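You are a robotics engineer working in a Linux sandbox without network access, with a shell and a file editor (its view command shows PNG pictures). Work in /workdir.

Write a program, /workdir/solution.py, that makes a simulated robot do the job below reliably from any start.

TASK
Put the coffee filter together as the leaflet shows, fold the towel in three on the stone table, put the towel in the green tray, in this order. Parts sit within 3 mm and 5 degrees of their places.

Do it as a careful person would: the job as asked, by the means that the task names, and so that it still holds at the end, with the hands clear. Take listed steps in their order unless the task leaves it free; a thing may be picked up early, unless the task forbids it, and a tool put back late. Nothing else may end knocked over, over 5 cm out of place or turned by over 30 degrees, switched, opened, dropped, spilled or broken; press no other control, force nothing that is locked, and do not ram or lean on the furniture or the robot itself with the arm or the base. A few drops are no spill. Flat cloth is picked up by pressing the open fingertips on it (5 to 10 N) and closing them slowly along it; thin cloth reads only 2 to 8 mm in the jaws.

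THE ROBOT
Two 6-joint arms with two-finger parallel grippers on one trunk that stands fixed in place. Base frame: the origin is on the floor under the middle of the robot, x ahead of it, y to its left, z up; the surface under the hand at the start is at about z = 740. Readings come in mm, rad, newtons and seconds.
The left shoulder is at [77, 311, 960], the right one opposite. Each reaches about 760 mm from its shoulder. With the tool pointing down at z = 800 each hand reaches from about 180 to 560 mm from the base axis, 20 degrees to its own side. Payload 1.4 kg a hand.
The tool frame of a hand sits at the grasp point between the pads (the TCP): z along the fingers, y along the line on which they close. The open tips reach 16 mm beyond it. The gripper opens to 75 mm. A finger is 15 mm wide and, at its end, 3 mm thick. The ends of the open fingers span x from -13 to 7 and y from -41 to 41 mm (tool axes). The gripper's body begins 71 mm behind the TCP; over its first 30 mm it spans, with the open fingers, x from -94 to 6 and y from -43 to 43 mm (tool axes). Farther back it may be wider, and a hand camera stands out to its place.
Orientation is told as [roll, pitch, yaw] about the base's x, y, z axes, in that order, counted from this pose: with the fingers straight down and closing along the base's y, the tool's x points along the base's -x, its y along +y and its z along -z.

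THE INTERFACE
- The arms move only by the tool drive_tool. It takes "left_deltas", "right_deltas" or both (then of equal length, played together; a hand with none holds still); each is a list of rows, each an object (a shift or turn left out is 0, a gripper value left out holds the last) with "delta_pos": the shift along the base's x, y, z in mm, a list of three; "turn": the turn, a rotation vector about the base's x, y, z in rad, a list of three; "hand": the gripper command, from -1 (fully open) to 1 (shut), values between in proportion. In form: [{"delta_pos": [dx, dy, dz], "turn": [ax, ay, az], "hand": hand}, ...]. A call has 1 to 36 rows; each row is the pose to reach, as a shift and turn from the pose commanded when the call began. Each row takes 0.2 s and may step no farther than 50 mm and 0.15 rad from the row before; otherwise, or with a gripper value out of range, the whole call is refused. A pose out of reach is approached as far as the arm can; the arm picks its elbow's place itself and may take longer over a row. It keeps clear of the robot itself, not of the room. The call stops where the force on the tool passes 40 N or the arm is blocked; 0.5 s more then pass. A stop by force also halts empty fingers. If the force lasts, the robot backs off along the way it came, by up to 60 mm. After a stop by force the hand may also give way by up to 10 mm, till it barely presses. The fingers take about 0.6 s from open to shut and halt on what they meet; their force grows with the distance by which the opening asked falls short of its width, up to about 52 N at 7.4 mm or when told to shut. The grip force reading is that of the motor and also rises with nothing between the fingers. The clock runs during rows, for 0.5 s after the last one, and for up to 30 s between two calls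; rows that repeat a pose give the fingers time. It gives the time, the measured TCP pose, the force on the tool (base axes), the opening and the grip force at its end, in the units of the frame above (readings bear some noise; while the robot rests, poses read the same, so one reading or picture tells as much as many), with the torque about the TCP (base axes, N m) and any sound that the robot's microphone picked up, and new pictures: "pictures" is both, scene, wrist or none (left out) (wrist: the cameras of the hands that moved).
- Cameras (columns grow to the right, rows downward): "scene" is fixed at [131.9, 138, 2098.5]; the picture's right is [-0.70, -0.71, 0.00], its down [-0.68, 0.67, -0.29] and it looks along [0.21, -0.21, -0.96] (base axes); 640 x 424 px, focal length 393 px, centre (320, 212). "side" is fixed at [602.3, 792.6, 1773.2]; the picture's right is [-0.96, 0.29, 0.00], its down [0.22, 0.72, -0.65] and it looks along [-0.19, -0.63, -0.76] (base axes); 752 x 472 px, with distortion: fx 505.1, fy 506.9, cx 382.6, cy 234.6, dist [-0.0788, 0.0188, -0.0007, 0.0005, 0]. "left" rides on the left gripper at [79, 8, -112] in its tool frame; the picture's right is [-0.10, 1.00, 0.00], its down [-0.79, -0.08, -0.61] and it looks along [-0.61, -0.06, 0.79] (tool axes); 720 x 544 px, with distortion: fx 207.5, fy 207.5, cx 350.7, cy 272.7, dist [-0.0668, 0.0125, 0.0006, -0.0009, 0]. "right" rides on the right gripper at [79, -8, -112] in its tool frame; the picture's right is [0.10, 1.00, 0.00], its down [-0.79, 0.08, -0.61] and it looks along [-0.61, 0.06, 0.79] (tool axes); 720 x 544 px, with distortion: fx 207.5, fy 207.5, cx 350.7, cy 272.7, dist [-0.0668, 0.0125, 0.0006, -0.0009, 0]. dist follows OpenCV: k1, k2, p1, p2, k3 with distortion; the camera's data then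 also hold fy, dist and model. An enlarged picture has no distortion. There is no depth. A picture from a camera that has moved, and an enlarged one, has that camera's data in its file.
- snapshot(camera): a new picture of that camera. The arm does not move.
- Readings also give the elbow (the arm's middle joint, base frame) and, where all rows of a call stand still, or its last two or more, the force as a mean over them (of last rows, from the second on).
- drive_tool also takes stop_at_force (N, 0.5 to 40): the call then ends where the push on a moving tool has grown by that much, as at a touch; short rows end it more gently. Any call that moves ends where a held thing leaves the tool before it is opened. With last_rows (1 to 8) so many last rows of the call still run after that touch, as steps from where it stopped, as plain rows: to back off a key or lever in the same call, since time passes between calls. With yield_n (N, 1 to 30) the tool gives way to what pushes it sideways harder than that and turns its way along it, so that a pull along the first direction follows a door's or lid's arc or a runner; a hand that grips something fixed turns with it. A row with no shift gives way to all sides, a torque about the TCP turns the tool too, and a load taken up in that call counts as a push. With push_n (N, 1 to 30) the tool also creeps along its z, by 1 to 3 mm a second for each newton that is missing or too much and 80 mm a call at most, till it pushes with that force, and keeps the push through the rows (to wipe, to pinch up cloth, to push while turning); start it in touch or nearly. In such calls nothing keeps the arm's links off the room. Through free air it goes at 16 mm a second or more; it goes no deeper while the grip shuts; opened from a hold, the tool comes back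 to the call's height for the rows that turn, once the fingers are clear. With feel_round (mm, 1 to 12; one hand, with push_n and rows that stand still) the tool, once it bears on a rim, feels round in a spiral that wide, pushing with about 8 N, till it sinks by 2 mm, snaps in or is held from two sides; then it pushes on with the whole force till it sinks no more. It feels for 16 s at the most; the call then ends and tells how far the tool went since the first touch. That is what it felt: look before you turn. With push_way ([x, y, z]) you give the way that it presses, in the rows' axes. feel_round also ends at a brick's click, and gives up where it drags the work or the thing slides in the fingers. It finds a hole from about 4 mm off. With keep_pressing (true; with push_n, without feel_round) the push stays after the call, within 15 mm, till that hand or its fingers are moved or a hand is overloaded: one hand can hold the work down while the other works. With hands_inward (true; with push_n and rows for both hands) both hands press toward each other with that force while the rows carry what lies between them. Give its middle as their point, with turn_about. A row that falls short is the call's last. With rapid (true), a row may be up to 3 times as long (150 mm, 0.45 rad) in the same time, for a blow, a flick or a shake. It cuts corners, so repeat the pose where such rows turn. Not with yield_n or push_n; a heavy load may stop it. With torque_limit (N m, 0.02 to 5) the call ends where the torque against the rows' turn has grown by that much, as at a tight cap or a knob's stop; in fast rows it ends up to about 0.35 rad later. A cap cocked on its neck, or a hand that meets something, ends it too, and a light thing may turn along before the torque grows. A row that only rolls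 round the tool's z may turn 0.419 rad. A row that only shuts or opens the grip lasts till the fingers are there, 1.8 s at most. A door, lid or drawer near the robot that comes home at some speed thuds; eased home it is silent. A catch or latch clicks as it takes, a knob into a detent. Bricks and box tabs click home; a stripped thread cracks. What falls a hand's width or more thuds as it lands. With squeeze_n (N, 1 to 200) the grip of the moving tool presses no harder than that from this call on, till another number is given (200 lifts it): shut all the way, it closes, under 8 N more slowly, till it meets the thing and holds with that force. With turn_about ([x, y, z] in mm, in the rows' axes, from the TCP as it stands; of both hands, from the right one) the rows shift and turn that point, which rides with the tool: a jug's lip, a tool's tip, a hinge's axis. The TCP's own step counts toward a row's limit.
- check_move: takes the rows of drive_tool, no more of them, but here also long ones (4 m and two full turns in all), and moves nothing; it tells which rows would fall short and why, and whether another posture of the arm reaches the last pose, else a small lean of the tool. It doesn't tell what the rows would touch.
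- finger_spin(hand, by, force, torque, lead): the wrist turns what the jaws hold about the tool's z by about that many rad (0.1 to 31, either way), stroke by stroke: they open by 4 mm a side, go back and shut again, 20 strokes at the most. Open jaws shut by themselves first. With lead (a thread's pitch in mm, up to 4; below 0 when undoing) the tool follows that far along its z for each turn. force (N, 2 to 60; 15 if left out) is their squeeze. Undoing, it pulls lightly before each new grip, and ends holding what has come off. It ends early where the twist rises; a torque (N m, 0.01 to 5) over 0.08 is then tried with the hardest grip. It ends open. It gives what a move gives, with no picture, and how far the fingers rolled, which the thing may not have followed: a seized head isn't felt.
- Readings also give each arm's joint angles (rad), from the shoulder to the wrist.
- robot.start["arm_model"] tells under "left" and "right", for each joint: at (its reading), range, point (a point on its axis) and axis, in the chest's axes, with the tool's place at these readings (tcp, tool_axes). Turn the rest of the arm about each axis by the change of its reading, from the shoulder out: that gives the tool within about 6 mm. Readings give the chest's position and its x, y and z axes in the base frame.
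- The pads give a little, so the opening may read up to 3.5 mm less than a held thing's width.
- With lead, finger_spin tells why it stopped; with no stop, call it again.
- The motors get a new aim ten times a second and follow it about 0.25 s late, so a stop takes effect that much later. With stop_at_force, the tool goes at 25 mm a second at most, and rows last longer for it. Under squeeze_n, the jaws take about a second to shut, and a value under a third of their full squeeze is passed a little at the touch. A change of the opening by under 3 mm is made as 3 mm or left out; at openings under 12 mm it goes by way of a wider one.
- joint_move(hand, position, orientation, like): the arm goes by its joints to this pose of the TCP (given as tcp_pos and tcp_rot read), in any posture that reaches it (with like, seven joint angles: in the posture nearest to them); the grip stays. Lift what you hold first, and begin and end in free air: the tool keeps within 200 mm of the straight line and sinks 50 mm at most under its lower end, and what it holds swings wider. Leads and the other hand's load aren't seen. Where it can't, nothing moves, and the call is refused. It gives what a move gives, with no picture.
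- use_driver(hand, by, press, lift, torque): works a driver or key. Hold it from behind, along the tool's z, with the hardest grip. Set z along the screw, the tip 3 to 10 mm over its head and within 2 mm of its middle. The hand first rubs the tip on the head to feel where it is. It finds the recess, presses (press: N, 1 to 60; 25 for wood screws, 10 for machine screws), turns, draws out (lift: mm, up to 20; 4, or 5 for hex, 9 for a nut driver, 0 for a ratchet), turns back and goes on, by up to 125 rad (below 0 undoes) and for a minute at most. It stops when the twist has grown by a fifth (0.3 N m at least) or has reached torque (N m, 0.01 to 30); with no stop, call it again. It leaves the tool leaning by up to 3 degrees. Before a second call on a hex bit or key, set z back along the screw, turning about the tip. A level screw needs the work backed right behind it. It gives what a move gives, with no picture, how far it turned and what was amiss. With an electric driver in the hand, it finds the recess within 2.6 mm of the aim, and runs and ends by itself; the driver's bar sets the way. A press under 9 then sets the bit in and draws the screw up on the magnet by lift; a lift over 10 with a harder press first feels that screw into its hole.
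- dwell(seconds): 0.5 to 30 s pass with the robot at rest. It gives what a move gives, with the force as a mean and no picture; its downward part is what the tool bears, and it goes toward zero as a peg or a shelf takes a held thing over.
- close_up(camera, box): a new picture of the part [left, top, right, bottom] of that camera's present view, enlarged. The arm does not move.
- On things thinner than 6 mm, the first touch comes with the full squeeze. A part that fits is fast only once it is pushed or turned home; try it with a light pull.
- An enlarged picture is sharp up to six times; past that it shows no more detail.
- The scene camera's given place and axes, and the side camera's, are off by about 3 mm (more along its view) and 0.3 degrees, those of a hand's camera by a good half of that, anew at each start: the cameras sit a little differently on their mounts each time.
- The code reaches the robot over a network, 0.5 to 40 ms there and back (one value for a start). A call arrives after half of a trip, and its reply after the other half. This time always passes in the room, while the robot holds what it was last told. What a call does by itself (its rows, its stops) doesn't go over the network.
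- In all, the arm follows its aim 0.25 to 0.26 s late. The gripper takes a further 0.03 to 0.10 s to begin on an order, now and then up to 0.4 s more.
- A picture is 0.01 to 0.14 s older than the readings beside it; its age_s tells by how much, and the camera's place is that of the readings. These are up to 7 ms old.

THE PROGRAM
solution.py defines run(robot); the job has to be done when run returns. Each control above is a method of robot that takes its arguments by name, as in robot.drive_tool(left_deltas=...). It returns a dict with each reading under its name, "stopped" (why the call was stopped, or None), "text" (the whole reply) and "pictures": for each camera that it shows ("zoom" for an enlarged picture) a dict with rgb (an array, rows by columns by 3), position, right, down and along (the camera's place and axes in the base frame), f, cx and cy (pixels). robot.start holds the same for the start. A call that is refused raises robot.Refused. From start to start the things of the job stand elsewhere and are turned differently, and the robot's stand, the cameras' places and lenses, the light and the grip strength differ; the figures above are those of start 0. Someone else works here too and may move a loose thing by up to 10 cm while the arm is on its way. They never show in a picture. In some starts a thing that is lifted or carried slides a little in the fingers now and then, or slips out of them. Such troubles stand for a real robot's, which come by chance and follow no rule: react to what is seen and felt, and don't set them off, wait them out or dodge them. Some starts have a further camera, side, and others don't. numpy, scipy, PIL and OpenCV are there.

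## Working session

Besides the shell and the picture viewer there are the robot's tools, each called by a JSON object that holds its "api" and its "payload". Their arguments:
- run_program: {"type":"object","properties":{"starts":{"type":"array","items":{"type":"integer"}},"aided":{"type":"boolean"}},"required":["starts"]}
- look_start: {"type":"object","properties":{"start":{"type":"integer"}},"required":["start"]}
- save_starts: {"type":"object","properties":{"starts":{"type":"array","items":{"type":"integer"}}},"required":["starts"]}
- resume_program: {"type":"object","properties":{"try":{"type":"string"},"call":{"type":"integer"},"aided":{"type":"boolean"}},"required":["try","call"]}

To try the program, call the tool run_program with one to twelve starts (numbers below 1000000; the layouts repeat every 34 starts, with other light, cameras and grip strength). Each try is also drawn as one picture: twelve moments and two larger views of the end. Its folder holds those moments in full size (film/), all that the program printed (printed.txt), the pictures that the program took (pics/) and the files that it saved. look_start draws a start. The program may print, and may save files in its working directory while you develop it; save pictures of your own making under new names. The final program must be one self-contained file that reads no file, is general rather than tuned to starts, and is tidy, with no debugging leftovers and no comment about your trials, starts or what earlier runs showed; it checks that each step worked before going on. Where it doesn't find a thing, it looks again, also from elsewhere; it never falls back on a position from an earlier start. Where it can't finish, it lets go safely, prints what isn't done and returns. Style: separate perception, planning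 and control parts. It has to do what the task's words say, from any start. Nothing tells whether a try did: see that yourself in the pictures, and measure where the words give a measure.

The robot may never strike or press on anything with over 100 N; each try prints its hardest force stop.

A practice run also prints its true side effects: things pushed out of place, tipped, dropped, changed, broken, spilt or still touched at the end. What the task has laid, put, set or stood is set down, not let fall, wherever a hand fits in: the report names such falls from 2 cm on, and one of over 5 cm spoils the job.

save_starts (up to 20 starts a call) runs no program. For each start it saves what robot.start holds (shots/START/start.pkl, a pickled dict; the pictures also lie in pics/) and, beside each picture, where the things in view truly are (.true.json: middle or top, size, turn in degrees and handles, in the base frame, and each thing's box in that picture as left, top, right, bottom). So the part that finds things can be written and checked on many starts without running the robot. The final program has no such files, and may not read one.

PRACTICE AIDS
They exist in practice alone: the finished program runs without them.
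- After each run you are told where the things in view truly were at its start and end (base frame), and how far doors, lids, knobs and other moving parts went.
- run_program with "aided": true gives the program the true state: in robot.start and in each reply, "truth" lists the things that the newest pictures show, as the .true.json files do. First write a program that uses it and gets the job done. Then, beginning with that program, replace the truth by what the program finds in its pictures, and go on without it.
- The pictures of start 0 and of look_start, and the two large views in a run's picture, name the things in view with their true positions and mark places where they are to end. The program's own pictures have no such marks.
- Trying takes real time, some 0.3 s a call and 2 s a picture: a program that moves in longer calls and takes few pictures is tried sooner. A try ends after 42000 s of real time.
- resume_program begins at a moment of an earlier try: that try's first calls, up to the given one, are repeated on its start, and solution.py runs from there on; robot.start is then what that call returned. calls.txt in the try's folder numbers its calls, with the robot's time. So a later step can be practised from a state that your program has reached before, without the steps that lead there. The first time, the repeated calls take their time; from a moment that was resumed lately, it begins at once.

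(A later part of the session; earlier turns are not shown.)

```bash
cd /workdir; cat src/fb_plan_towel.py src/fc_plan_tray.py
```

```text
# ======================================================================== planning: the towel

THIRD = TOWEL_LENGTH / 3
CORNER_HANG_Z, HEM_HANG_Z = TABLE_Z + 470, TABLE_Z + TOWEL_LENGTH + 5
NEAR, NARROW, SHORT_SPAN = -2 * THIRD, 195.0, TOWEL_WIDTH + 25
OTHER = {"left": "right", "right": "left"}


def hang_depth(span):
    """How far the towel hangs from two corners held this far apart."""
    return TOWEL_LENGTH if span < SHORT_SPAN else TOWEL_LENGTH * TOWEL_WIDTH / (span + 45)


class Pinch:
    """A pinch at the towel's outline.

    The inner finger lands on the cloth and stays there; the outer one lands beside the cloth, a little
    lower, and sweeps the edge up against it. A narrow tip is taken between both fingers.
    """

    GAP, BITE, INSET = 8.0, 28.0, 16.0

    def __init__(self, edge, yaw):
        self.edge, self.yaw = edge, yaw
        jaws = left_of(heading(yaw))
        if abs(edge.outward @ jaws) < 0.6:
            self.width, self.roll, self.sweep, self.xy = 62.0, 0.0, np.zeros(2), edge.point - 28 * edge.outward
        else:
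            outer, thick = np.sign(edge.outward @ jaws), edge.layers > 1
            bite = self.BITE if edge.flat else 42.0 if thick else 40.0
            self.width, self.roll = self.GAP + bite, -outer * (0.22 if thick else 0.06)
            self.sweep = -outer * jaws * self.width / 2 * (edge.flat or thick)
            self.xy = edge.point - outer * jaws * (bite - self.GAP) / 2
            if edge.flat:
                self.xy = self.xy - edge.body * (STRIPE_INSET - self.INSET)

    def shifted(self, way):
        other = copy.copy(self)
        other.xy = self.xy + way
        return other

    def deeper(self):
        """The pinch for another try, farther into the cloth."""
        return self.shifted(-(6 if self.edge.flat else 12) * self.edge.outward)

    def at(self, z):
        return stance(self.xy, z, self.yaw, self.roll)

    def way(self):
        return [self.at(z) for z in (TRAVEL_Z, TABLE_Z + 45, TABLE_Z + 8)]


class TowelPlanner:
    """Chooses where to take the towel, and its ways over the lane between the tray and the board."""

    def __init__(self, room, rig):
        self.room, self.rig, self.arms = room, rig, rig.arms
        self.missed = []
        self.lane = self.find_lane()

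    def fits(self, ways, step=np.inf, gap=-np.inf):
        route = Route(self.room, self.arms, ways, step)
        return route.lack <= 0 and route.arm_gap > gap and (
            step == np.inf or route.arm_gap > 100 or self.rig.is_clear(route.paths()))

    def abreast(self, places, lane=None):
        """Ways of both hands side by side through places (along, aside, z, span)."""
        lane = lane or self.lane
        return {side: [stance(lane.point(along, aside + arm.sign * span / 2), z, lane.angle)
                       for along, aside, z, span in places] for side, arm in self.arms.items()}

    def through(self, side, places):
        """A way of one hand through places (xy, z), facing away from its shoulder."""
        return {side: [stance(xy, z, self.arms[side].kinematics.bearing(xy)) for xy, z in places]}

    def first_fit(self, choices, step=np.inf):
        ways = next((ways for ways in choices if self.fits(ways, step)), None)
        if ways is None:
            raise Failure("the hands have no room to lay the towel")
        return ways

    def find_lane(self):
        """The roomiest strip for the towel; its middle is where the far edge is to lie."""
        table, lanes = self.room.table, []
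        along = np.arange(-2 * THIRD - 20, 21, 20.0)
        for far, aside, turn in itertools.product(range(45, 130, 20), range(-150, 151, 10), (0, -0.08, 0.08)):
            lane = Rect(table.point(far, aside), table.angle + turn, 0, 0)
            points = lane.point(along, 0 * along)
            lane.width = 2 * min(self.room.tray.distance(points).min(), self.room.board.distance(points).min())
            if lane.width > TOWEL_WIDTH + 20:
                drawback = 0.25 * abs(lane.middle[1]) + 200 * abs(turn) + 0.3 * abs(far - 85)
                lanes.append((min(lane.width, 400) - drawback - max(lane.middle[0] - 575, 0), lane))
        span = NARROW
        places = (45, 0, HEM_HANG_Z, span), (10, 0, TABLE_Z, span + 40), (-2 * THIRD, 0, TABLE_Z, span)
        for _, lane in sorted(lanes, key=by_worth, reverse=True)[:150]:
            if self.fits(self.abreast(places, lane)):
                return lane
        raise Failure("there is no free place on the table that both hands reach")

    def pinches(self, side, edge, exact=False):
        """The pinches that this hand can make at an edge, the best first."""
        arm, found = self.arms[side], []
        bearing = arm.kinematics.bearing(edge.point)
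        slants = {0: 0.0} if exact or edge.flat else {0: 0.0, 0.5: 0.5, -0.5: 0.5}
        if edge.flat and not exact:
            slants[0.5 * np.sign(edge.outward @ left_of(edge.body))] = 0.4
        if edge.breadth < 36 and not edge.flat:
            slants = {np.pi / 2: 0.0, np.pi / 2 + 0.4: 0.3, np.pi / 2 - 0.4: 0.3, 0: 0.6}
        for slant, flip in itertools.product(slants, (0, np.pi)):
            pinch = Pinch(edge, bearing + wrap(angle_of(edge.outward) - np.pi / 2 + slant + flip - bearing))
            fingers = pinch.xy + np.outer([-1, 1], left_of(heading(pinch.yaw))) * (pinch.width / 2 + 5)
            astride = np.ptp(np.sign(self.room.tray.distance(fingers))) > 0
            if abs(pinch.yaw - bearing) < 2.0 and self.room.finger_space(fingers).min() > 5 and not astride:
                route = Route(self.room, self.arms, {side: [pinch.at(TABLE_Z)]}, np.inf)
                if route.lack <= 0:
                    tilt = route.tilts[side][-1]
                    skid = 22 * max(tilt - 0.15, 0) * heading(pinch.yaw)
                    found.append((tilt + slants[slant] + 0.2 * abs(pinch.yaw - bearing), pinch.shifted(-skid)))
        return [pinch for _, pinch in sorted(found, key=by_worth)]

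    def pinch_at(self, side, edge, other=None):
        """The best pinch at an edge, or None. With the other hand's stance, one from which both can lift."""
        for pinch in self.pinches(side, edge):
            if self.fits({side: pinch.way()}, 60.0, 30.0) and (other is None or any(
                    map(self.fits, self.gathers({side: pinch.at(TABLE_Z), OTHER[side]: other}, HEM_HANG_Z, 215)))):
                return pinch
        return None

    def first_pinch(self, cloth):
        """The hand and the pinch most likely to take the towel by one corner alone."""
        def worth(choice):
            side, edge = choice
            striped = any(norm(corner.point - edge.point) < 40 for corner in cloth.corners)
            far = norm(edge.point - self.arms[side].kinematics.base)
            return (edge.flat + 0.4 * striped - edge.breadth / 40 + norm(edge.point - cloth.middle) / 150
                    - max(far - 520, 0) / 200 + 0.2 * (side == "left")
                    - sum(norm(edge.point - point) < 30 for point in self.missed))

        for side, edge in sorted(itertools.product(SIDES, cloth.tips), key=worth, reverse=True):
            pinch = self.pinch_at(side, edge)
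            if pinch:
                return side, pinch
        raise Failure("no hand can take the towel where it lies")

    def hem(self, cloth, sense):
        """A short edge that shows whole and points away from the robot (sense 1) or toward it (-1), or None."""
        return next((hem for hem in cloth.hems
                     if sense * hem.frame.along @ self.lane.along > 0.8 and hem.overhang < 40), None)

    def side_pinches(self, edges, yaw):
        """The pinches that can be made together at the towel's left and right edges, with both hands facing one way."""
        pinches = {side: pinch for side, edge in edges.items() for pinch in self.pinches(side, edge, True)
                   if abs(wrap(pinch.yaw - yaw)) < 0.1}
        ways = {side: pinch.way() + [pinch.shifted(pinch.sweep).at(TABLE_Z)] for side, pinch in pinches.items()}
        return pinches if ways and self.fits(ways, 60.0) else {}

    def hem_pull(self, side, pinch):
        """The way on which one hand draws a hem by its corner to its place in the lane."""
        goal = self.lane.point(-20, self.arms[side].sign * (TOWEL_WIDTH / 2 - Pinch.BITE))
        return {side: [stance(goal, TABLE_Z + 14, self.lane.angle)]}

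    def gathers(self, stances, z, span):
        """Ways from these stances up and round till the hands stand abreast; they differ in when the hands turn."""
        left, right = (stances[side] for side in SIDES)
        middle, apart = (left + right)[:2] / 2, (left - right)[:2]
        turn = wrap(self.lane.angle + np.pi / 2 - angle_of(apart))
        level = max(left[2], right[2], TABLE_Z + 170)
        shares = (0.0, 0.2, 0.4, 0.6, 0.8, 1.0)
        for aside, *timing in itertools.product((0, -40, 40), *[(1.0, 0.3, 3.0)] * 2):
            ways = {}
            for (side, start), power in zip(stances.items(), timing):
                spread = self.arms[side].sign * unit(apart) * np.clip(NARROW - norm(apart), 0, 30) / 2
                ways[side] = [np.r_[start[:2] + spread, max(start[2], TABLE_Z + 70), start[3:]]]
                for u in shares:
                    width = max(norm(apart) + u * u * (span - norm(apart)), min(norm(apart) + 30 + 150 * u, NARROW))
                    half = heading(angle_of(apart) + u * turn) * width / 2
                    xy = middle + u * (self.lane.point(-90, aside) - middle) + self.arms[side].sign * half
                    yaw = start[3] + u ** power * (self.lane.angle - start[3])
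                    ways[side].append(stance(xy, level + u * (z - level), yaw, (1 - u) * start[4]))
            yield ways

    def lays(self, span):
        """Ways that lay the towel toward the robot from two holds this far apart."""
        depth = hang_depth(span)
        nears = NEAR + np.arange(-25 * (span < SHORT_SPAN), 61, 28)
        for near, low, aside, far in itertools.product(nears, (40, 100),
                                                       (0, -30, 30, -60, -90, -120), (130, 90, 45, 0)):
            yield self.abreast([(far, aside, TABLE_Z + depth + 20, span),
                                (near, aside, TABLE_Z + max(depth - 270, low), span)])

    def forward_lays(self, span):
        """Ways that lay the towel away from the robot, hanging by a short edge."""
        for length, near in itertools.product((360, 330, 300), range(-300, -149, 20)):
            yield self.abreast([(near, 0, HEM_HANG_Z + 15, span), (near + length, 0, TABLE_Z + 110, span)])

    @staticmethod
    def zigzag(hem, span):
        """The ways that fold the towel back to its near hem and forward again, a third each time."""
        frame = Rect(hem.frame.middle, hem.frame.angle + np.pi, 0, 0)
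        places = (THIRD + 10, 228), (-5, 105), (35, 85), (80, 42), (THIRD - Pinch.INSET, 12)
        return {side: [stance(frame.point(along, sign * span / 2), TABLE_Z + height, wrap(frame.angle))
                       for along, height in places] for side, sign in zip(SIDES, (1, -1))}

    def leans(self, stances):
        """Ways in which the hands keep their holds but lean and turn outward, to leave room between them."""
        for leans in itertools.product((0.45, 0.25, 0.0), (-0.45, -0.25, 0.0)):
            yield {side: [np.r_[stances[side][:3], self.lane.angle + lean, -lean]] for side, lean in zip(SIDES, leans)}

    def lookouts(self, side, xy):
        """Places from which a free hand sees the table round a point."""
        arm = self.arms[side]
        for aside, back in ((40, 0), (80, 20), (120, 50), (160, 90), (200, 130)):
            spot = xy + arm.sign * aside * self.lane.across - back * heading(arm.kinematics.bearing(xy))
            yield self.through(side, [(spot, TRAVEL_Z)])

    def asides(self, side):
        """Places over the robot's stand where a hand is swung outward, farther out of the scene camera's view."""
        arm = self.arms[side]
        return (self.through(side, [(arm.kinematics.base + 135 * heading(arm.sign * swing), TABLE_Z + 280)])
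                for swing in (1.4, 1.1, 0.8, 0.25))

    def tail_line(self, side):
        """Where one hand can let the towel hang, and where to it then draws it, away from the other hand."""
        arm, lines = self.arms[side], []
        for along, aside, angle in itertools.product(range(-160, 41, 40), range(-150, 61, 30), np.arange(1.4, 3, 0.25)):
            first = self.lane.point(along, arm.sign * aside)
            last = first + 285 * heading(self.lane.angle + arm.sign * angle)
            points = np.linspace(first, last, 7)
            space = min(self.room.floor_space(points[:5]).min() + 20, self.room.post_space(points).min() - 50,
                        -self.room.table.distance(last) - 10)
            reach = max(norm(first - self.arms[OTHER[side]].kinematics.base), norm(first - arm.kinematics.base) - 90)
            lines.append((2 * min(space, 100) - max(reach - 470, 0) - 20 * abs(angle - 2.1), first, last))
        for _, first, last in sorted(lines, key=by_worth, reverse=True)[:80]:
            if self.fits(self.through(side, [(first, CORNER_HANG_Z), (last, TABLE_Z + 250), (last, TABLE_Z + 30)])):
                return first, last
        raise Failure("there is no room to draw the towel out")

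    def next_pinch(self, cloth, stances, ages):
        """With the towel laid out from both hands: the hand that is to take a new corner and its pinch, or None.

        Best is a corner of the upper layer that shares a short edge with the one in the other hand.
        A hold that has come to nothing several times may be on several layers, and is given up.
        """
        def worth(choice):
            side, edge = choice
            way = stances[OTHER[side]][:2] - edge.point
            partners = unit(way) @ edge.outward < -0.85 and abs(norm(way) - TOWEL_WIDTH + 50) < 70
            return partners + edge.corner + 2 * uncovered[edge] + 0.1 * ages[side] + norm(way) / 800

        uncovered = {edge: cloth.uncovered(edge) for edge in cloth.corners
                     if min(norm(edge.point - hold[:2]) for hold in stances.values()) > 100}
        sides = [side for side in SIDES if ages[OTHER[side]] < max(3, ages[side] + 1)]
        for side, edge in sorted(itertools.product(sides, uncovered), key=worth, reverse=True):
            pinch = self.pinch_at(side, edge, stances[OTHER[side]])
            if pinch:
                return side, pinch
        return None

    def packet(self, cloth):
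        """The rectangle of the folded towel, with its length pointing left and its width toward the robot."""
        box = cloth.box()
        return Rect(box.middle, self.lane.angle + np.pi / 2 + wrap(box.angle - self.lane.angle - np.pi / 2, np.pi),
                    box.length, box.width)

    def draw_in(self, packet):
        """The pinches at the far corners of the folded towel, and the ways that draw it over the rim into the tray.

        The bottom layer hangs on the fold that is held, and nothing leaves the ground by more than the rim needs.
        """
        tray = self.room.tray
        tray = Rect(tray.middle, packet.angle + wrap(tray.angle - packet.angle, np.pi), *TRAY_SIZE)
        edges = {side: Edge(packet.point(arm.sign * packet.length / 2, 24 - packet.width / 2), arm.sign * packet.along,
                            layers=3) for side, arm in self.arms.items()}
        pinches, ways = self.side_pinches(edges, packet.angle - np.pi / 2), {}
        for side, pinch in pinches.items():
            first = pinch.xy + pinch.sweep
            last = tray.point(packet.local(first)[0], packet.local(edges[side].point)[1] - 4)
            ways[side] = [stance(first + share * (last - first), TABLE_Z + height, pinch.yaw, (1 - share) * pinch.roll)
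                          for share, height in ((0.04, 40), (0.25, 54), (0.75, 48), (1.0, 16))]
        return pinches, ways


# ======================================================================== planning: the tray

class TrayErrand:
    """The tray's trip round the far right corner of the folded towel to just beyond it, and home again.

    Only there do both hands reach it. The right hand slides it by its left rim, which comes to face the towel.
    """

    GAP = 28.0

    def __init__(self, tray, packet):
        self.home = Rect(tray.middle, packet.angle - np.pi / 2 + wrap(tray.angle - packet.angle + np.pi / 2, np.pi),
                         *TRAY_SIZE)
        self.pivot = packet.point(-packet.length / 2, -packet.width / 2)

    def dock(self, packet):
        return Rect(packet.point(0, -packet.width / 2 - self.GAP - TRAY_SIZE[1] / 2), packet.angle, *TRAY_SIZE)

    def courses(self, tray, goal):
        """Series of places that lead the tray to a goal; they differ in how far ahead it is at half the turn."""
        mean = self.home.angle + np.pi / 4
        start = Rect(tray.middle, mean + wrap(tray.angle - mean, np.pi), *TRAY_SIZE)
        first, last = start.local(self.pivot), goal.local(self.pivot)
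        halfways = [(along, TRAY_SIZE[1] / 2 + self.GAP) for along in (0, 30, -30, 60, -60, 90)]
        for halfway in halfways if abs(goal.angle - start.angle) > 0.6 else [(first + last) / 2]:
            pivots = np.r_[np.linspace(first, halfway, 5), np.linspace(halfway, last, 5)[1:]]
            yield [Rect(Rect(self.pivot, angle, 0, 0).point(*-pivot), angle, *TRAY_SIZE)
                   for angle, pivot in zip(np.linspace(start.angle, goal.angle, 9), pivots)]

    def way(self, planner, goal):
        """The stances of the hand that slides the tray to a goal with the least tilt."""
        room, choices = planner.room, []
        for course in self.courses(room.tray, goal):
            rims = np.concatenate([np.linspace(place.corners(), np.roll(place.corners(), 1, 0), 8) for place in course])
            space = np.min([25 - room.table.distance(rims), room.board.distance(rims), room.post_space(rims) - 10])
            for grip in (0, -40, -80, 40, -120) if space > 5 else ():
                way = [stance(place.point(grip, TRAY_SIZE[1] / 2 - 1.5), TRAY_FLOOR_Z + 6, place.angle) for place in course]
                route = Route(room, planner.arms, {"right": way}, np.inf)
                if route.lack <= 0:
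                    choices.append((abs(route.tilts["right"]).max() + abs(grip) / 300 - min(space, 45) / 100, way))
        for _, way in sorted(choices, key=by_worth):
            if planner.fits({"right": [at_height(way[0], TRAVEL_Z)] + way}, 60.0):
                return way
        raise Failure("the hand has no room to slide the tray")


def lies_at(place, goal, tolerance):
    """Whether a rectangle stands within so many mm of another all round."""
    return goal.distance(place.corners()).max() < tolerance
```

```bash
cd /workdir; cat src/g_control.py src/h_job.py
```

```text
# ======================================================================== control

class Arm:
    """One arm: its readings, its true pose and an estimate of the pose last commanded."""

    FRICTION = np.array([0.0015, 0.005, 0.003, 0.013, 0.011, 0.013])

    def __init__(self, side, start):
        self.side, self.sign = side, 1.0 if side == "left" else -1.0
        self.kinematics = Kinematics(start["arm_model"][side], start["chest position"], start["chest axes"])
        self.errors = ArmErrors(self.kinematics)
        self.lean, self.lead, self.unsure = np.zeros(6), np.zeros(6), True
        self.read(start)
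        self.aim = self.pose

    def read(self, reply):
        self.joints = np.array(reply[self.side + "_joint angles"], float)[Kinematics.JOINTS]
        self.read_pose = (np.array(reply[self.side + "_tcp_pos"], float), attitude(*reply[self.side + "_tcp_rot"]))
        self.opening = float(reply[self.side + "_opening"])
        self.force = np.array(reply[self.side + "_contact_force"], float)

    @property
    def angles(self):
        return self.joints + self.errors.shift(self.joints, self.lean)

    @property
    def pose(self):
        return self.kinematics.forward(self.angles)

    def reaches(self, position, axes, margin=0.08):
        """For each pose, whether all joints keep this margin to the ends of their ranges."""
        q = self.kinematics.inverse(position, axes) - self.errors.values[:6]
        low, high = self.kinematics.limits.T
        bent = q[..., 2] > self.kinematics.straight_elbow + 0.2 + 2.5 * margin
        return bent & np.all((q > low + margin) & (q < high - margin), axis=-1)

    def angles_for(self, position, axes):
        """The true joint angles for a pose, with the fingers leaning outward where only that reaches."""
        hinge = at(-left_of(heading(self.kinematics.bearing(position))), 0)
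        choices = Rotation.from_rotvec(np.arange(0.0, 1.0, 0.02)[:, None] * hinge).as_matrix() @ axes
        good = self.reaches(position, choices, 0.0)
        if not good.any():
            raise Failure(f"the {self.side} hand cannot reach {np.round(position).tolist()}")
        return self.kinematics.inverse(position, choices[good.argmax()])

    def reading_for(self, angles, lean):
        return angles - self.errors.shift(angles - self.errors.values[:6], lean)

    def least_tilt(self, point, yaw, own=np.zeros(3), margin=0.08):
        """The least outward tilt at which the tool's point own reaches each point; inf if none does."""
        tilts = np.arange(0.0, 1.55, 0.05)
        axes = attitude(0.0, -tilts, np.asarray(yaw)[..., None])
        good = self.reaches(np.asarray(point)[..., None, :] - axes @ own, axes, margin)
        return np.where(good.any(-1), tilts[good.argmax(-1)], np.inf)

    def commands(self, path, reversal):
        """Joint commands along a path, each led by the friction that the joint will meet."""
        q, lean, lead, plan = self.angles, self.lean, self.lead, []
        for position, axes, _ in path:
            goal = self.angles_for(position, axes)
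            new_lean = np.clip(lean + (goal - q) / (0.001 + 0.15 * self.FRICTION), -1, 1)
            lead = lead + reversal * (new_lean - lean) * self.FRICTION
            q, lean = goal, new_lean
            plan.append((self.reading_for(goal, lean) + lead, lean))
        return plan

    def arrived(self, command, lean, moved, plain):
        """Update the friction estimate after a call that ended at this command."""
        expected = lean * self.FRICTION
        surprise = command - self.joints - expected
        odd = not plain or np.any(abs(surprise) > 0.02 + self.FRICTION)
        self.lean = lean
        self.lead = expected if odd or self.unsure else expected + np.where(moved, 0.5, 1.0) * surprise
        self.unsure = odd


def line(start, position=None, axes=None, opening=None, step=40.0, count=None):
    """Waypoints (position, axes, opening) on the straight way from start."""
    position = start[0] if position is None else np.asarray(position, float)
    turn = np.zeros(3) if axes is None else rotvec(axes @ start[1].T)
    count = count or int(max(1, np.ceil(norm(position - start[0]) / step), np.ceil(norm(turn) / 0.12)))
    return [(start[0] + (position - start[0]) * i / count, rotation(turn * i / count) @ start[1], opening)
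            for i in range(1, count + 1)]


def through(start, poses, step=40.0):
    """Waypoints from start through poses given as (position, axes) or (position, axes, opening)."""
    path = []
    for pose in poses:
        path += line(path[-1] if path else start, *pose, step=step)
    return path


def grip_command(opening):
    return float(np.clip(1 - 2 * opening / FULL_OPENING, -1, 1))


class Rig:
    """The robot's arms and cameras, in true poses."""

    def __init__(self, robot):
        self.robot = robot
        self.arms = {side: Arm(side, robot.start) for side in SIDES}
        self.scene_error = np.zeros(6)
        self.lenses = {name: View(robot.start["pictures"][name]) for name in SIDES + ("scene",)}
        for side, arm in self.arms.items():
            position, axes = arm.read_pose
            self.lenses[side] = self.lenses[side].moved(axes.T, -axes.T @ position)
        self.stopped, self.cut_short, self.still = None, False, True

    def take(self, reply):
        for arm in self.arms.values():
            arm.read(reply)
        self.cut_short = bool(reply["stopped"]) or "stopped in row" in reply["text"]
        self.stopped, self.still = reply["stopped"], False

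    def rest(self):
        """Let the arms come to rest, so that a picture fits the readings."""
        if not self.still:
            self.take(self.robot.dwell(seconds=0.5))
            self.still = True

    @staticmethod
    def rows(arm, commands, openings):
        p0, r0 = arm.kinematics.forward(arm.joints + arm.lead)
        rows = []
        for command, opening in zip(commands, openings):
            position, axes = arm.kinematics.forward(command)
            rows.append({"delta_pos": (position - p0).tolist(), "turn": rotvec(axes @ r0.T).tolist()})
            if opening is not None:
                rows[-1]["hand"] = grip_command(opening)
        return rows

    def divided(self, plans):
        """Each arm's rows (command, lean, opening), with the steps that are too long divided."""
        plans = {side: [(self.arms[side].joints + self.arms[side].lead, None, None)] + plan
                 for side, plan in plans.items()}
        sizes = []
        for side, plan in plans.items():
            poses = [self.arms[side].kinematics.forward(entry[0]) for entry in plan]
            sizes.append([max(norm(p1 - p0) / 49, norm(rotvec(r1 @ r0.T)) / 0.147)
                          for (p0, r0), (p1, r1) in zip(poses, poses[1:])])
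        parts = [1 if size < 1 else int(np.ceil(1.2 * size)) for size in np.max(sizes, axis=0)]
        return {side: [(a[0] + (b[0] - a[0]) * (k + 1) / n, b[1], b[2])
                       for a, b, n in zip(plan, plan[1:], parts) for k in range(n)] for side, plan in plans.items()}

    def play(self, paths, reversal=1.0, **options):
        """Move the hands together along paths of equal length; tells whether they got to the ends."""
        plans = {side: [(*entry, point[2]) for entry, point in zip(self.arms[side].commands(path, reversal), path)]
                 for side, path in paths.items()}
        whole = True
        while whole and any(plans.values()):
            plans = self.divided(plans)
            count = max(map(len, plans.values()))
            size = int(np.ceil(count / np.ceil(count / 36)))
            whole = self.play_rows({side: plan[:size] for side, plan in plans.items()}, options)
            plans = {side: plan[size:] for side, plan in plans.items()}
        for side, path in paths.items():
            self.arms[side].aim = path[-1][:2] if whole else self.arms[side].pose
        return whole

    def play_rows(self, plans, options):
        before, whole = {side: self.arms[side].joints for side in plans}, True
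        self.drive({side: self.rows(self.arms[side], [row[0] for row in plan], [row[2] for row in plan])
                    for side, plan in plans.items()}, options)
        for side, plan in plans.items():
            arm = self.arms[side]
            short = self.cut_short or norm(arm.kinematics.forward(plan[-1][0])[0] - arm.read_pose[0]) > 25
            command, lean, _ = min(plan, key=lambda row: norm(row[0] - arm.joints)) if short else plan[-1]
            arm.arrived(command, lean, abs(arm.joints - before[side]) > 0.003, not short)
            whole &= not short
        return whole

    def drive(self, rows, options):
        try:
            self.take(self.robot.drive_tool(**{side + "_deltas": rows[side] for side in rows}, **options))
        except self.robot.Refused as refusal:
            raise Failure(f"a move was refused ({refusal})") from refusal

    def move(self, side, position=None, axes=None, opening=None, step=40.0, **options):
        return self.play({side: line(self.arms[side].aim, position, axes, opening, step)}, **options)

    def move_all(self, poses, step=40.0, **options):
        """Take several hands through their poses, in step with each other from pose to pose."""
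        paths = {side: [] for side in poses}
        for goals in zip(*poses.values()):
            starts = {side: paths[side][-1] if paths[side] else self.arms[side].aim for side in poses}
            count = max(len(line(starts[side], *goal, step=step)) for side, goal in zip(poses, goals))
            for side, goal in zip(poses, goals):
                paths[side] += line(starts[side], *goal, count=count)
        return self.play(paths, **options)

    def settle(self, poses, tolerance=1.5, tries=3):
        """Work off what friction has left between the hands and their poses."""
        for _ in range(tries):
            paths = {}
            for side, (position, axes) in poses.items():
                p, r = self.arms[side].pose
                if norm(p - position) > tolerance or norm(rotvec(r @ axes.T)) > 0.012 * tolerance:
                    self.arms[side].unsure = True
                    self.arms[side].lead = self.arms[side].lean * Arm.FRICTION
                    paths[side] = line((p, r), position, axes, step=15.0)
            if not paths:
                break
            self.play(paths, reversal=0.75)

    def shift(self, side, way, **options):
        """Move a hand by this much from where it truly is, without turning it."""
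        start = self.arms[side].pose
        return self.play({side: line(start, start[0] + way, step=10.0)}, **options)

    def nudge(self, side, own, goal, tolerance, tries=4):
        """Bring the tool's point own to the goal with the three stiff joints alone."""
        arm = self.arms[side]
        for attempt in range(tries):
            self.rest()
            position, axes, points, hinges = arm.kinematics.chain(arm.angles)
            point = position + axes @ own
            if norm((goal - point) * [1, 1, 0.6]) < tolerance:
                break
            step = np.linalg.solve(np.cross(hinges[:3], point - points[:3]).T, goal - point)
            self.play({side: [(*arm.kinematics.forward(arm.angles + np.r_[step, 0, 0, 0]), None)]},
                      reversal=0.7 if attempt == 0 else 0.35)

    def stand(self, openings, shifts=None, **options):
        """Work the fingers through these openings (None holds), with no step of the arms but these small shifts."""
        rows = {side: [{} if w is None else {"hand": grip_command(w)} for w in widths]
                for side, widths in openings.items()}
        for side in shifts or ():
            for row, shift in zip(rows[side], shifts[side]):
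                row["delta_pos"] = shift.tolist()
        self.drive(rows, options)
        if "push_n" in options:
            for side in openings:
                arm = self.arms[side]
                arm.aim, arm.unsure = arm.pose, True

    def is_clear(self, paths):
        """Whether the robot itself finds these paths free and in reach."""
        rows = {}
        for side, path in paths.items():
            arm = self.arms[side]
            commands = [command for command, _ in arm.commands(path[::-1][::1 + len(path) // 36][::-1], 0.0)]
            rows[side + "_deltas"] = self.rows(arm, commands, [None] * len(commands))
        try:
            return "short" not in self.robot.check_move(**rows)["text"]
        except self.robot.Refused:
            return False

    def true_view(self, camera, view):
        if camera == "scene":
            return correct_scene(view, self.scene_error)
        arm = self.arms[camera]
        return arm.errors.correct(view, arm.joints, arm.lean)

    def lens(self, camera):
        """A camera as it now truly stands, without a new picture."""
        if camera == "scene":
            return self.true_view(camera, self.lenses[camera])
        position, axes = self.arms[camera].read_pose
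        return self.true_view(camera, self.lenses[camera].moved(axes, position))

    def raw_picture(self, camera):
        self.rest()
        return View(self.robot.snapshot(camera=camera)["pictures"][camera])

    def picture(self, camera):
        return self.true_view(camera, self.raw_picture(camera))

    def close_up(self, camera, points):
        """An enlarged picture that holds these points, as far as the camera sees them."""
        self.rest()
        lens = self.lens(camera)
        pixels = np.clip(lens.project(points), 0, lens.size)
        low, high = pixels.min(0), pixels.max(0)
        half = lens.size * np.clip(np.max((high - low) / lens.size), 1 / 6, 0.95) / 2
        middle = np.clip((low + high) / 2, half, lens.size - half)
        box = [int(round(v)) for v in np.r_[middle - half, middle + half]]
        return self.true_view(camera, View(self.robot.close_up(camera=camera, box=box)["pictures"]["zoom"]))


def around(point, radius):
    """Points that bound a ball."""
    return np.asarray(point, float) + radius * np.r_[np.eye(3), -np.eye(3)]


# ======================================================================== the job: common steps

SAFE_Z = TRAVEL_Z + FINGERTIP[2]


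class Bench:
    """The rig and what is known of the table."""

    def __init__(self, rig):
        self.rig = rig
        self.table, self.slabs, self.posts, self.table_colours = None, {}, [], {}

    @property
    def room(self):
        return Room(self.table, self.slab("tray"), self.slab("board"), self.posts)

    def slab(self, name):
        return Rect(self.slabs[name][:2], self.slabs[name][2], *SLABS[name][0])

    def find_again(self, view):
        """Follow the tray and the board to where a scene picture shows them; tells whether one has moved."""
        moved = False
        for name in SLABS:
            place = find_slab(view, name)
            if place is not None and self.slab(name).distance(Rect(place[:2], place[2], *SLABS[name][0]).corners()).max() > 5:
                self.slabs[name], moved = place, True
        return moved

    def rest_pose(self, side):
        arm = self.rig.arms[side]
        return at(arm.kinematics.base + [115, 30 * arm.sign], 1030), attitude(0.0, -0.35, 0.0)

    def way_up(self, side):
        """A pose straight above the hand, clear of all that stands on the table."""
        arm = self.rig.arms[side]
        position, axes = arm.aim
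        if position[2] >= SAFE_Z:
            return position, axes
        return np.array([max(position[0], 270.0), position[1], SAFE_Z]), axes

    def park(self, sides=SIDES):
        """Draw the hands back over the platform, out of the scene camera's view of the table."""
        for _ in range(4):
            away = [side for side in sides if norm(self.rig.arms[side].aim[0] - self.rest_pose(side)[0]) > 20]
            if not away or self.rig.move_all({side: [self.way_up(side), self.rest_pose(side)] for side in away}, 46.0):
                return
            self.part_hands()

    def part_hands(self):
        """Move the hands apart, each as far as it has room, when they are in each other's way."""
        apart = unit((self.rig.arms["left"].pose[0] - self.rig.arms["right"].pose[0]) * [1, 1, 0])
        for side, arm in self.rig.arms.items():
            position, axes = arm.pose
            way = 30 * arm.sign * apart + 8 * UP
            if self.table is None or self.room.ball_space(arm, arm_balls(arm, position + way, axes)) > 5:
                self.rig.shift(side, way)

    def survey_poses(self, side):
        """Varied hand poses from which the camera sees the tray and the board."""
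        arm = self.rig.arms[side]
        middle = np.mean([place[:2] for place in self.slabs.values()], axis=0)
        bearing = np.clip(arm.kinematics.bearing(middle), -0.85, 0.85)
        poses = []
        for swing, reach, z, tilt, turn in ((0.0, 290, 960, 0.05, 0.35), (-0.45, 330, 885, 0.0, -0.3),
                                            (-0.4, 420, 900, 0.0, 0.6), (-0.15, 510, 930, 0.4, 0.9),
                                            (0.1, 490, 940, 0.35, -0.1), (0.15, 400, 885, -0.1, -0.4),
                                            (0.1, 340, 900, 0.0, 0.8)):
            direction = bearing - arm.sign * swing
            position = at(arm.kinematics.base + reach * heading(direction), z)
            position[0] = max(position[0], 280.0)
            yaw = direction + arm.sign * turn
            tilt = max(tilt, arm.least_tilt(position, yaw, margin=0.15))
            if tilt < 1.0:
                poses.append((position, attitude(0.0, -tilt, yaw)))
        return poses

    def find_slabs(self, scene):
        """Where the tray and the board roughly are: in a scene picture, or else as the hands see them."""
        self.slabs = {name: find_slab(scene, name) for name in SLABS}
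        for side, arm in self.rig.arms.items():
            lost = [name for name in SLABS if self.slabs[name] is None]
            if lost:
                self.rig.move(side, at(arm.kinematics.base + [300, 0], 1080), attitude(0.0, -0.4, 0.0), step=46.0)
                view = self.rig.picture(side)
                self.slabs.update({name: find_slab(view, name) for name in lost})
                self.park([side])
        if any(place is None for place in self.slabs.values()):
            raise Failure("the tray or the board is not to be seen")

    def hand_shots(self, side):
        """Pictures from a hand's camera, each with the side, the joint readings and the friction's lean."""
        arm, shots = self.rig.arms[side], []
        for pose in self.survey_poses(side):
            self.rig.move(side, *pose, step=46.0)
            shots.append((self.rig.raw_picture(side), side, arm.joints, arm.lean))
        self.table_colours[side] = np.median([table_colour(shot[0]) for shot in shots], axis=0)
        self.park([side])
        return shots

    def calibrate(self):
        """Find the tray and the board, and with them the errors of the arms and the scene camera."""
        rig = self.rig
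        self.park()
        for _ in range(3):
            scene = rig.raw_picture("scene")
            self.table_colours["scene"] = table_colour(scene)
            self.find_slabs(scene)
            errors, rig.scene_error, self.slabs, misfit = calibrate(
                {side: arm.kinematics for side, arm in rig.arms.items()}, [scene],
                self.hand_shots("left") + self.hand_shots("right"), self.slabs)
            if all(len(gaps) > 30 and np.median(gaps) < 1.5 for gaps in misfit.values()):
                break
        else:
            raise Failure("the cameras do not agree on where things are")
        for side, arm in rig.arms.items():
            arm.errors = errors[side]
            arm.aim = arm.pose
        self.table = table_frame(self.slab("tray"), self.slab("board"))
```

```bash
cd /workdir; cat src/k_cloth.py src/m_towel_job.py src/n_run.py
```

```text
# ======================================================================== control: cloth

class ClothHands:
    """Pinching and carrying cloth."""

    def __init__(self, bench):
        self.bench, self.rig, self.arms = bench, bench.rig, bench.rig.arms

    def tip(self, side):
        position, axes = self.arms[side].pose
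        return position + axes @ FINGERTIP

    def stance(self, side):
        roll, _, yaw = angles_of(self.arms[side].aim[1])
        return stance(self.tip(side), self.tip(side)[2], yaw, roll)

    def raised(self, side, z):
        """The hand's stance, at this height if that is higher."""
        return at_height(self.stance(side), max(self.tip(side)[2], z))

    def span(self):
        return norm(self.tip("left") - self.tip("right"))

    def tension(self):
        """The pull between the hands, as the swing joints feel it, which have the least friction."""
        swings = {side: left_of(heading(arm.kinematics.bearing(self.tip(side)))) for side, arm in self.arms.items()}
        shares = np.array([swings[side] @ unit(self.tip(OTHER[side]) - self.tip(side))[:2] for side in SIDES])
        return shares @ [swings[side] @ self.arms[side].force[:2] for side in SIDES] / (shares @ shares)

    def holding(self, sides=SIDES):
        return [side for side in sides if 0.25 < self.arms[side].opening < 28]

    def carry(self, ways, step=40.0, openings=None, best_tilt=0.1, **options):
        """Follow the ways, also after the cloth has slipped; tells whether the hands got to the ends."""
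        route = Route(self.bench.room, self.arms, ways, step, best_tilt)
        if route.lack > Route.MARGIN:
            raise Failure("there is no clear way for the hands")
        paths = route.paths(openings)
        for _ in range(4):
            if self.rig.play(paths, **options):
                return True
            if self.rig.stopped or not self.rig.cut_short:
                break
            gaps = sum(np.linalg.norm([p for p, _, _ in path] - self.arms[side].pose[0], axis=1)
                       for side, path in paths.items())
            paths = {side: path[int(gaps.argmin()):] for side, path in paths.items()}
        return False

    def press(self, widths, shifts, squeeze):
        """Press the fingertips down while the fingers go through these openings."""
        for _ in range(4):
            self.rig.stand(widths, shifts, push_n=7.0, push_way=[0, 0, -1], squeeze_n=squeeze)
            if not self.rig.cut_short:
                break
            widths, shifts = {side: [0.0, 0.0] for side in widths}, None

    def close(self, pinches):
        """Close the fingers slowly along the cloth, and harder where it has not yet folded up between them."""
        self.rig.settle({side: self.arms[side].aim for side in pinches}, 2.0, 1)
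        shares = np.r_[np.zeros(8), np.linspace(0, 1, 8)]
        self.press({side: pinch.width * (1 - shares) for side, pinch in pinches.items()},
                   {side: np.outer(np.r_[shares[1:], 1], at(pinch.sweep, 0)) for side, pinch in pinches.items()}, 15.0)
        stiff = [side for side, pinch in pinches.items() if self.arms[side].opening > 8 or pinch.edge.layers > 1]
        if stiff:
            self.press({side: [0.0] * 2 for side in stiff}, None, 32.0)

    def pinch(self, pinches):
        """Make the pinches; gives the hands that then hold cloth."""
        if not self.carry({side: pinch.way() for side, pinch in pinches.items()}, (45.0, 40.0, 14.0),
                          {side: pinch.width for side, pinch in pinches.items()}):
            self.rig.stand({side: [45.0] for side in pinches})
            return []
        self.close(pinches)
        return self.holding(pinches)

    def open_empty(self):
        """Open the hands that are shut on nothing, or on too little to be felt."""
        sides = [side for side in SIDES if self.arms[side].opening <= 0.25]
        if sides:
            self.rig.stand({side: [45.0] * 2 for side in sides})

    def smooth_out(self, floor=TABLE_Z):
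        """Loosen both grips and wipe outward over the edges, as far as there is room, so that the cloth unrolls."""
        apart, ways = unit((self.tip("left") - self.tip("right"))[:2]), {}
        for side, arm in self.arms.items():
            here = self.stance(side)
            points = here[:2] + np.outer(np.arange(12, 58), arm.sign * apart)
            reach = np.argmax(np.r_[self.bench.room.finger_space(points), -1] < 0)
            ways[side] = [stance(here[:2] + arm.sign * min(out, reach) * apart, floor + height, *here[3:])
                          for out, height in ((4, 8), (38, 8), (45, 30))]
        self.rig.stand({side: [14.0] * 2 for side in SIDES})
        self.carry(ways, 12.0)
        self.let_go(SIDES, 20.0)

    def slide(self, way):
        """Take the tray by its rim with the right hand, slide it along a way and let go."""
        arm, width = self.arms["right"], 20.0
        self.carry({"right": [at_height(way[0], z) for z in (TRAVEL_Z, TRAY_RIM_Z + 12)]}, (45.0, 35.0), {"right": width})
        self.rig.settle({"right": arm.aim}, 1.5, 2)
        if self.carry({"right": way[:1]}, 10.0, stop_at_force=14.0):
            self.rig.stand({"right": [0.0] * 2}, squeeze_n=35.0)
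            self.carry({"right": [at_height(place, place[2] + 2) for place in way]}, 25.0)
        self.let_go(["right"], width)

    def let_go(self, sides, width=45.0):
        """Open the fingers and draw them up."""
        self.rig.stand({side: [width] * 2 for side in sides})
        ways = {side: [self.raised(side, z) for z in (self.tip(side)[2] + 25, TRAVEL_Z)] for side in sides}
        self.rig.play(Route(self.bench.room, self.arms, ways, (15.0, 45.0)).paths())


# ======================================================================== the job: the towel

class TowelJob:
    """Open the towel, fold it in three and lay it in the tray.

    The towel is opened by going from hold to hold. Hung from one hand, its lowest point is a corner;
    laid from two corners, it shows the others; laid from the corners of a short edge, it lies flat.
    """

    def __init__(self, bench):
        self.bench, self.rig = bench, bench.rig
        self.hands = ClothHands(bench)
        self.planner = TowelPlanner(bench.room, self.rig)
        self.span, self.ages = NARROW, dict.fromkeys(SIDES, 0)
        self.by_hem, self.folded, self.refusals, self.errand = False, False, 0, None

    def run(self):
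        troubles = 0
        for _ in range(120):
            self.hands.open_empty()
            held = self.hands.holding()
            try:
                if (self.from_table, self.from_one_hand, self.from_both_hands)[len(held)]():
                    return
            except Failure:
                self.put_down()
                troubles += 1
                if troubles > 12:
                    raise
        self.put_down()
        raise Failure("the towel does not come to lie right")

    # ---- looking

    def off_limits(self, xy):
        room = self.bench.room
        return (room.table.distance(xy) > 40) | (room.board.distance(xy) < 4)

    def look(self, camera, middle, half):
        """The cloth round a place, in an enlarged picture."""
        view = self.rig.close_up(camera, at(middle + half * heading(np.arange(16) * np.pi / 8), TABLE_Z))
        arms = [arm for side, arm in self.rig.arms.items() if side != camera]
        return Cloth(view, middle, half, self.bench.table_colours[camera], self.off_limits,
                     lambda xy: behind_arms(arms, view.position, xy))

    def overviews(self):
        """Pictures of the table: from the scene camera with the hands parked, then from each hand."""
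        self.bench.park()
        view = self.rig.picture("scene")
        if self.bench.find_again(view) and not self.errand:
            self.planner = TowelPlanner(self.bench.room, self.rig)
        self.planner.room = self.bench.room
        yield "scene", view
        for side in SIDES:
            self.go(self.planner.lookouts(side, self.planner.lane.point(-THIRD, 0)), 45.0, best_tilt=0.35)
            yield side, self.rig.picture(side)
            self.bench.park([side])

    def survey(self):
        """The whole towel, wherever it lies."""
        for camera, view in self.overviews():
            place = find_towel(view, self.bench.table.middle, self.bench.table_colours[camera], self.off_limits)
            cloth = place and self.look(camera, place[0], max(place[1], 110) + 65)
            if cloth and cloth.tips:
                if camera == "scene" and not cloth.is_whole():
                    side = min(SIDES, key=lambda side: norm(self.hands.tip(side)[:2] - cloth.middle))
                    self.go(self.planner.asides(side), best_tilt=0.35)
                    cloth = self.look(camera, cloth.middle, 260.0)
                    self.bench.park()
                return cloth
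        raise Failure("the towel is not to be seen")

    def accepts(self, flaw):
        """Whether a flaw of so many mm will do. Each refusal makes the next verdict a little milder."""
        good = flaw < 14 + 6 * self.refusals
        self.refusals += not good
        return good

    # ---- handling

    def go(self, choices, step=40.0, **options):
        """Follow the first of these ways that is clear."""
        self.hands.carry(self.planner.first_fit(choices, step), step, **options)

    def take(self, pinches):
        """Pinch, trying a hand that misses once more; lets go of all if one stays empty."""
        held = self.hands.pinch(pinches)
        missed = {side: pinch.deeper() for side, pinch in pinches.items() if side not in held}
        if missed:
            self.hands.let_go(missed)
            held += self.hands.pinch(missed)
        for side, pinch in pinches.items():
            self.ages[side] = 0
            if side not in held:
                self.planner.missed.append(pinch.edge.point)
        if len(held) < len(pinches):
            self.hands.let_go(pinches)
        self.span, self.by_hem = NARROW, False
        return len(held) == len(pinches)

    def both_hold(self):
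        return len(self.hands.holding()) == 2

    def put_down(self):
        """Lower what the hands still hold to the table and let go."""
        sides = self.hands.holding()
        if sides:
            middle = np.mean([self.hands.tip(side)[:2] for side in sides], axis=0)
            ways = ({side: [self.hands.stance(side) * [1, 1, 0, 1, 1]
                            + stance(share * (self.planner.lane.point(-130, 0) - middle), TABLE_Z + height, 0)]
                     for side in sides} for height in (25, 70, 140) for share in (1.0, 0.6, 0.3, 0.0))
            way = next((way for way in ways if self.planner.fits(way, 40.0)), None)
            if way:
                self.hands.carry(way)
            self.hands.let_go(sides)

    def lift(self):
        """Lift the towel with both hands till it hangs; tells whether both still hold it."""
        stances = {side: self.hands.stance(side) for side in SIDES}
        self.go(self.planner.gathers(stances, TABLE_Z + hang_depth(self.span) + 25, max(self.span - 20, NARROW)))
        return self.both_hold()

    def stretch(self):
        """Draw the hanging towel taut; tells whether both hands still hold it."""
        planner, hands = self.planner, self.hands
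        along, aside = planner.lane.local(hands.tip("left") / 2 + hands.tip("right") / 2)
        for span in np.arange(self.span, 460, 24):
            way = planner.abreast([(along, aside, TABLE_Z + hang_depth(self.span) + 25, span)])
            if not self.both_hold() or not planner.fits(way):
                break
            hands.carry(way)
            if hands.tension() > 3.2:
                break
        self.span = max(hands.span() - 5, NARROW)
        return self.both_hold()

    def lay(self):
        spans = np.arange(self.span - 18 * (self.span > SHORT_SPAN), NARROW - 1, -50)[:3]
        self.go(itertools.chain(*map(self.planner.lays, spans)))
        self.ages = {side: 0 if self.span > TOWEL_LENGTH + 10 else age + 1 for side, age in self.ages.items()}
        return self.both_hold()

    def turn_back(self):
        """Turn the end that hangs from the hands back on to the towel and let go."""
        lane, hands = self.planner.lane, self.hands
        end = -THIRD - Pinch.INSET - 12
        hands.carry({side: [stance(lane.point(along, lane.local(hands.tip(side))[1]), TABLE_Z + height, lane.angle)
                            for along, height in ((end - 65, 85), (end - 35, 42), (end, 12))] for side in SIDES}, 30.0)
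        hands.smooth_out()

    def fold(self):
        """Lay the towel away from the robot and, if its near edge lies well, fold it; tells whether it has."""
        planner, hands = self.planner, self.hands
        self.go(planner.forward_lays(self.span), best_tilt=0.5)
        hem = self.both_hold() and planner.hem(self.look("scene", planner.lane.point(-130, 0), 240.0), -1)
        if hem and self.accepts(hem.flaw):
            hands.carry(planner.zigzag(hem, self.span), (40.0, 25.0, 25.0, 25.0, 20.0), best_tilt=0.5)
            self.folded = self.both_hold()
            hands.smooth_out()
        return self.folded

    # ---- the next step, by how the towel is held

    def from_table(self):
        """Go on with the towel as it lies; tells whether the job is done."""
        planner, cloth = self.planner, self.survey()
        self.folded = self.folded and cloth.fold_flaw() < 34
        if self.folded and planner.room.tray.distance(cloth.points).max() > 4:
            return self.into_tray(planner.packet(cloth))
        if self.errand and not lies_at(planner.room.tray, self.errand.home, 15):
            return self.slide_tray(self.errand.home)
        if self.folded:
            return True
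        if self.errand:
            self.errand, self.planner = None, TowelPlanner(self.bench.room, self.rig)
        hem = planner.hem(cloth, 1)
        pinches = planner.side_pinches(hem.corners, hem.frame.angle) if hem else {}
        if len(pinches) == 2:
            if self.take(pinches):
                self.span, self.by_hem = max(self.hands.span() - 4, NARROW), self.accepts(hem.flaw)
        elif self.take(pinches or dict([planner.first_pinch(cloth)])) and pinches:
            self.go([planner.hem_pull(*pinches.popitem())], 20.0)
            self.hands.let_go(self.hands.holding())
        return False

    def from_one_hand(self):
        """Let the towel hang, lay its lower end out and take that with the other hand."""
        planner, hands = self.planner, self.hands
        side, = hands.holding()
        other = OTHER[side]
        self.bench.park([other])
        first, last = planner.tail_line(side)
        hands.carry({side: [hands.raised(side, TABLE_Z + 160)] + planner.through(side, [(first, CORNER_HANG_Z)])[side]})
        if not hands.holding([side]):
            return
        self.rig.stand({other: [0.0]})
        view = self.rig.close_up(other, around(hands.tip(side) - [0, 0, 300], 190))
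        length = float(np.clip(hang_length(view, hands.tip(side), self.bench.table_colours[other]) - 20, 200, 430))
        keep = length > 340
        hands.carry(planner.through(side, [(first, TABLE_Z + length + 25),
                                           (first + 0.3 * (last - first), TABLE_Z + length - 35),
                                           (last, TABLE_Z + max(length - 235, 30))] + [(last, TABLE_Z + 30)] * (not keep)))
        if not keep:
            hands.let_go([side])
            self.bench.park([side])
        spot = first + 0.25 * (last - first)
        self.go(planner.lookouts(other, spot), 45.0, openings={other: FULL_OPENING}, best_tilt=0.35)
        cloth = self.look(other, spot, 180.0)
        pinch = cloth.tips and planner.pinch_at(other, cloth.tip(unit(first - last)), hands.stance(side) if keep else None)
        if pinch:
            self.take({other: pinch})
            self.span = length - 60 if keep else NARROW
        elif keep:
            self.bench.park([other])
            hands.carry(planner.through(side, [(last, TABLE_Z + 30)]))
            hands.let_go([side])

    def from_both_hands(self):
        """Fold the towel if it hangs by a whole hem. Otherwise lay it out, for a better hold."""
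        by_hem, self.by_hem = self.by_hem, False
        if not self.lift() or by_hem and (self.fold() or not self.both_hold() or not self.lift()):
            return
        if (by_hem or self.stretch()) and self.lay():
            cloth = self.look("scene", self.planner.lane.point(-90, 0), 260.0)
            if self.span < SHORT_SPAN and self.planner.hem(cloth, 1):
                self.turn_back()
            else:
                self.change_hold(cloth)

    def change_hold(self, cloth):
        """Let go with one hand and take a corner that lies free with it."""
        planner, hands = self.planner, self.hands
        self.go(planner.leans({side: hands.stance(side) for side in SIDES}))
        side, pinch = (planner.next_pinch(cloth, {side: hands.stance(side) for side in SIDES}, self.ages)
                       or (max(SIDES, key=self.ages.get), None))
        hands.let_go([side])
        corner = pinch and self.look(side, pinch.edge.point, 170.0).corner_near(pinch.edge.point)
        pinch = corner and planner.pinch_at(side, corner, hands.stance(OTHER[side]))
        if pinch:
            self.take({side: pinch})

    def slide_tray(self, goal):
        self.hands.slide(self.errand.way(self.planner, goal))
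        self.bench.slabs["tray"] = np.r_[goal.middle, goal.angle]

    def into_tray(self, packet):
        """Bring the tray up behind the folded towel or, once it is there, draw the towel in."""
        tray = self.planner.room.tray
        self.errand = self.errand or TrayErrand(tray, packet)
        dock = self.errand.dock(packet)
        if not lies_at(tray, dock, 22) and tray.distance(packet.middle) > 0:
            return self.slide_tray(dock)
        pinches, ways = self.planner.draw_in(packet)
        if len(pinches) < 2:
            self.folded = False
        elif self.take(pinches):
            self.hands.carry(ways, 20.0)
            self.hands.smooth_out(TRAY_FLOOR_Z + 2)


# ======================================================================== the whole job

def run(robot):
    bench = Bench(Rig(robot))
    to_do = ["put the coffee filter together", "fold the towel and put it in the tray"]
    try:
        bench.calibrate()
        coffee_filter = FilterJob(bench)
        coffee_filter.run()
        to_do.pop(0)
        TowelJob(bench).run()
        to_do = ["keep the coffee filter together"]
        coffee_filter.confirm()
        to_do = []
    except Failure as failure:
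        print(f"Not done: {'; '.join(to_do)}. Reason: {failure}.")
    try:
        bench.park()
    except Failure as failure:
        print(f"The hands could not be drawn back: {failure}.")
```

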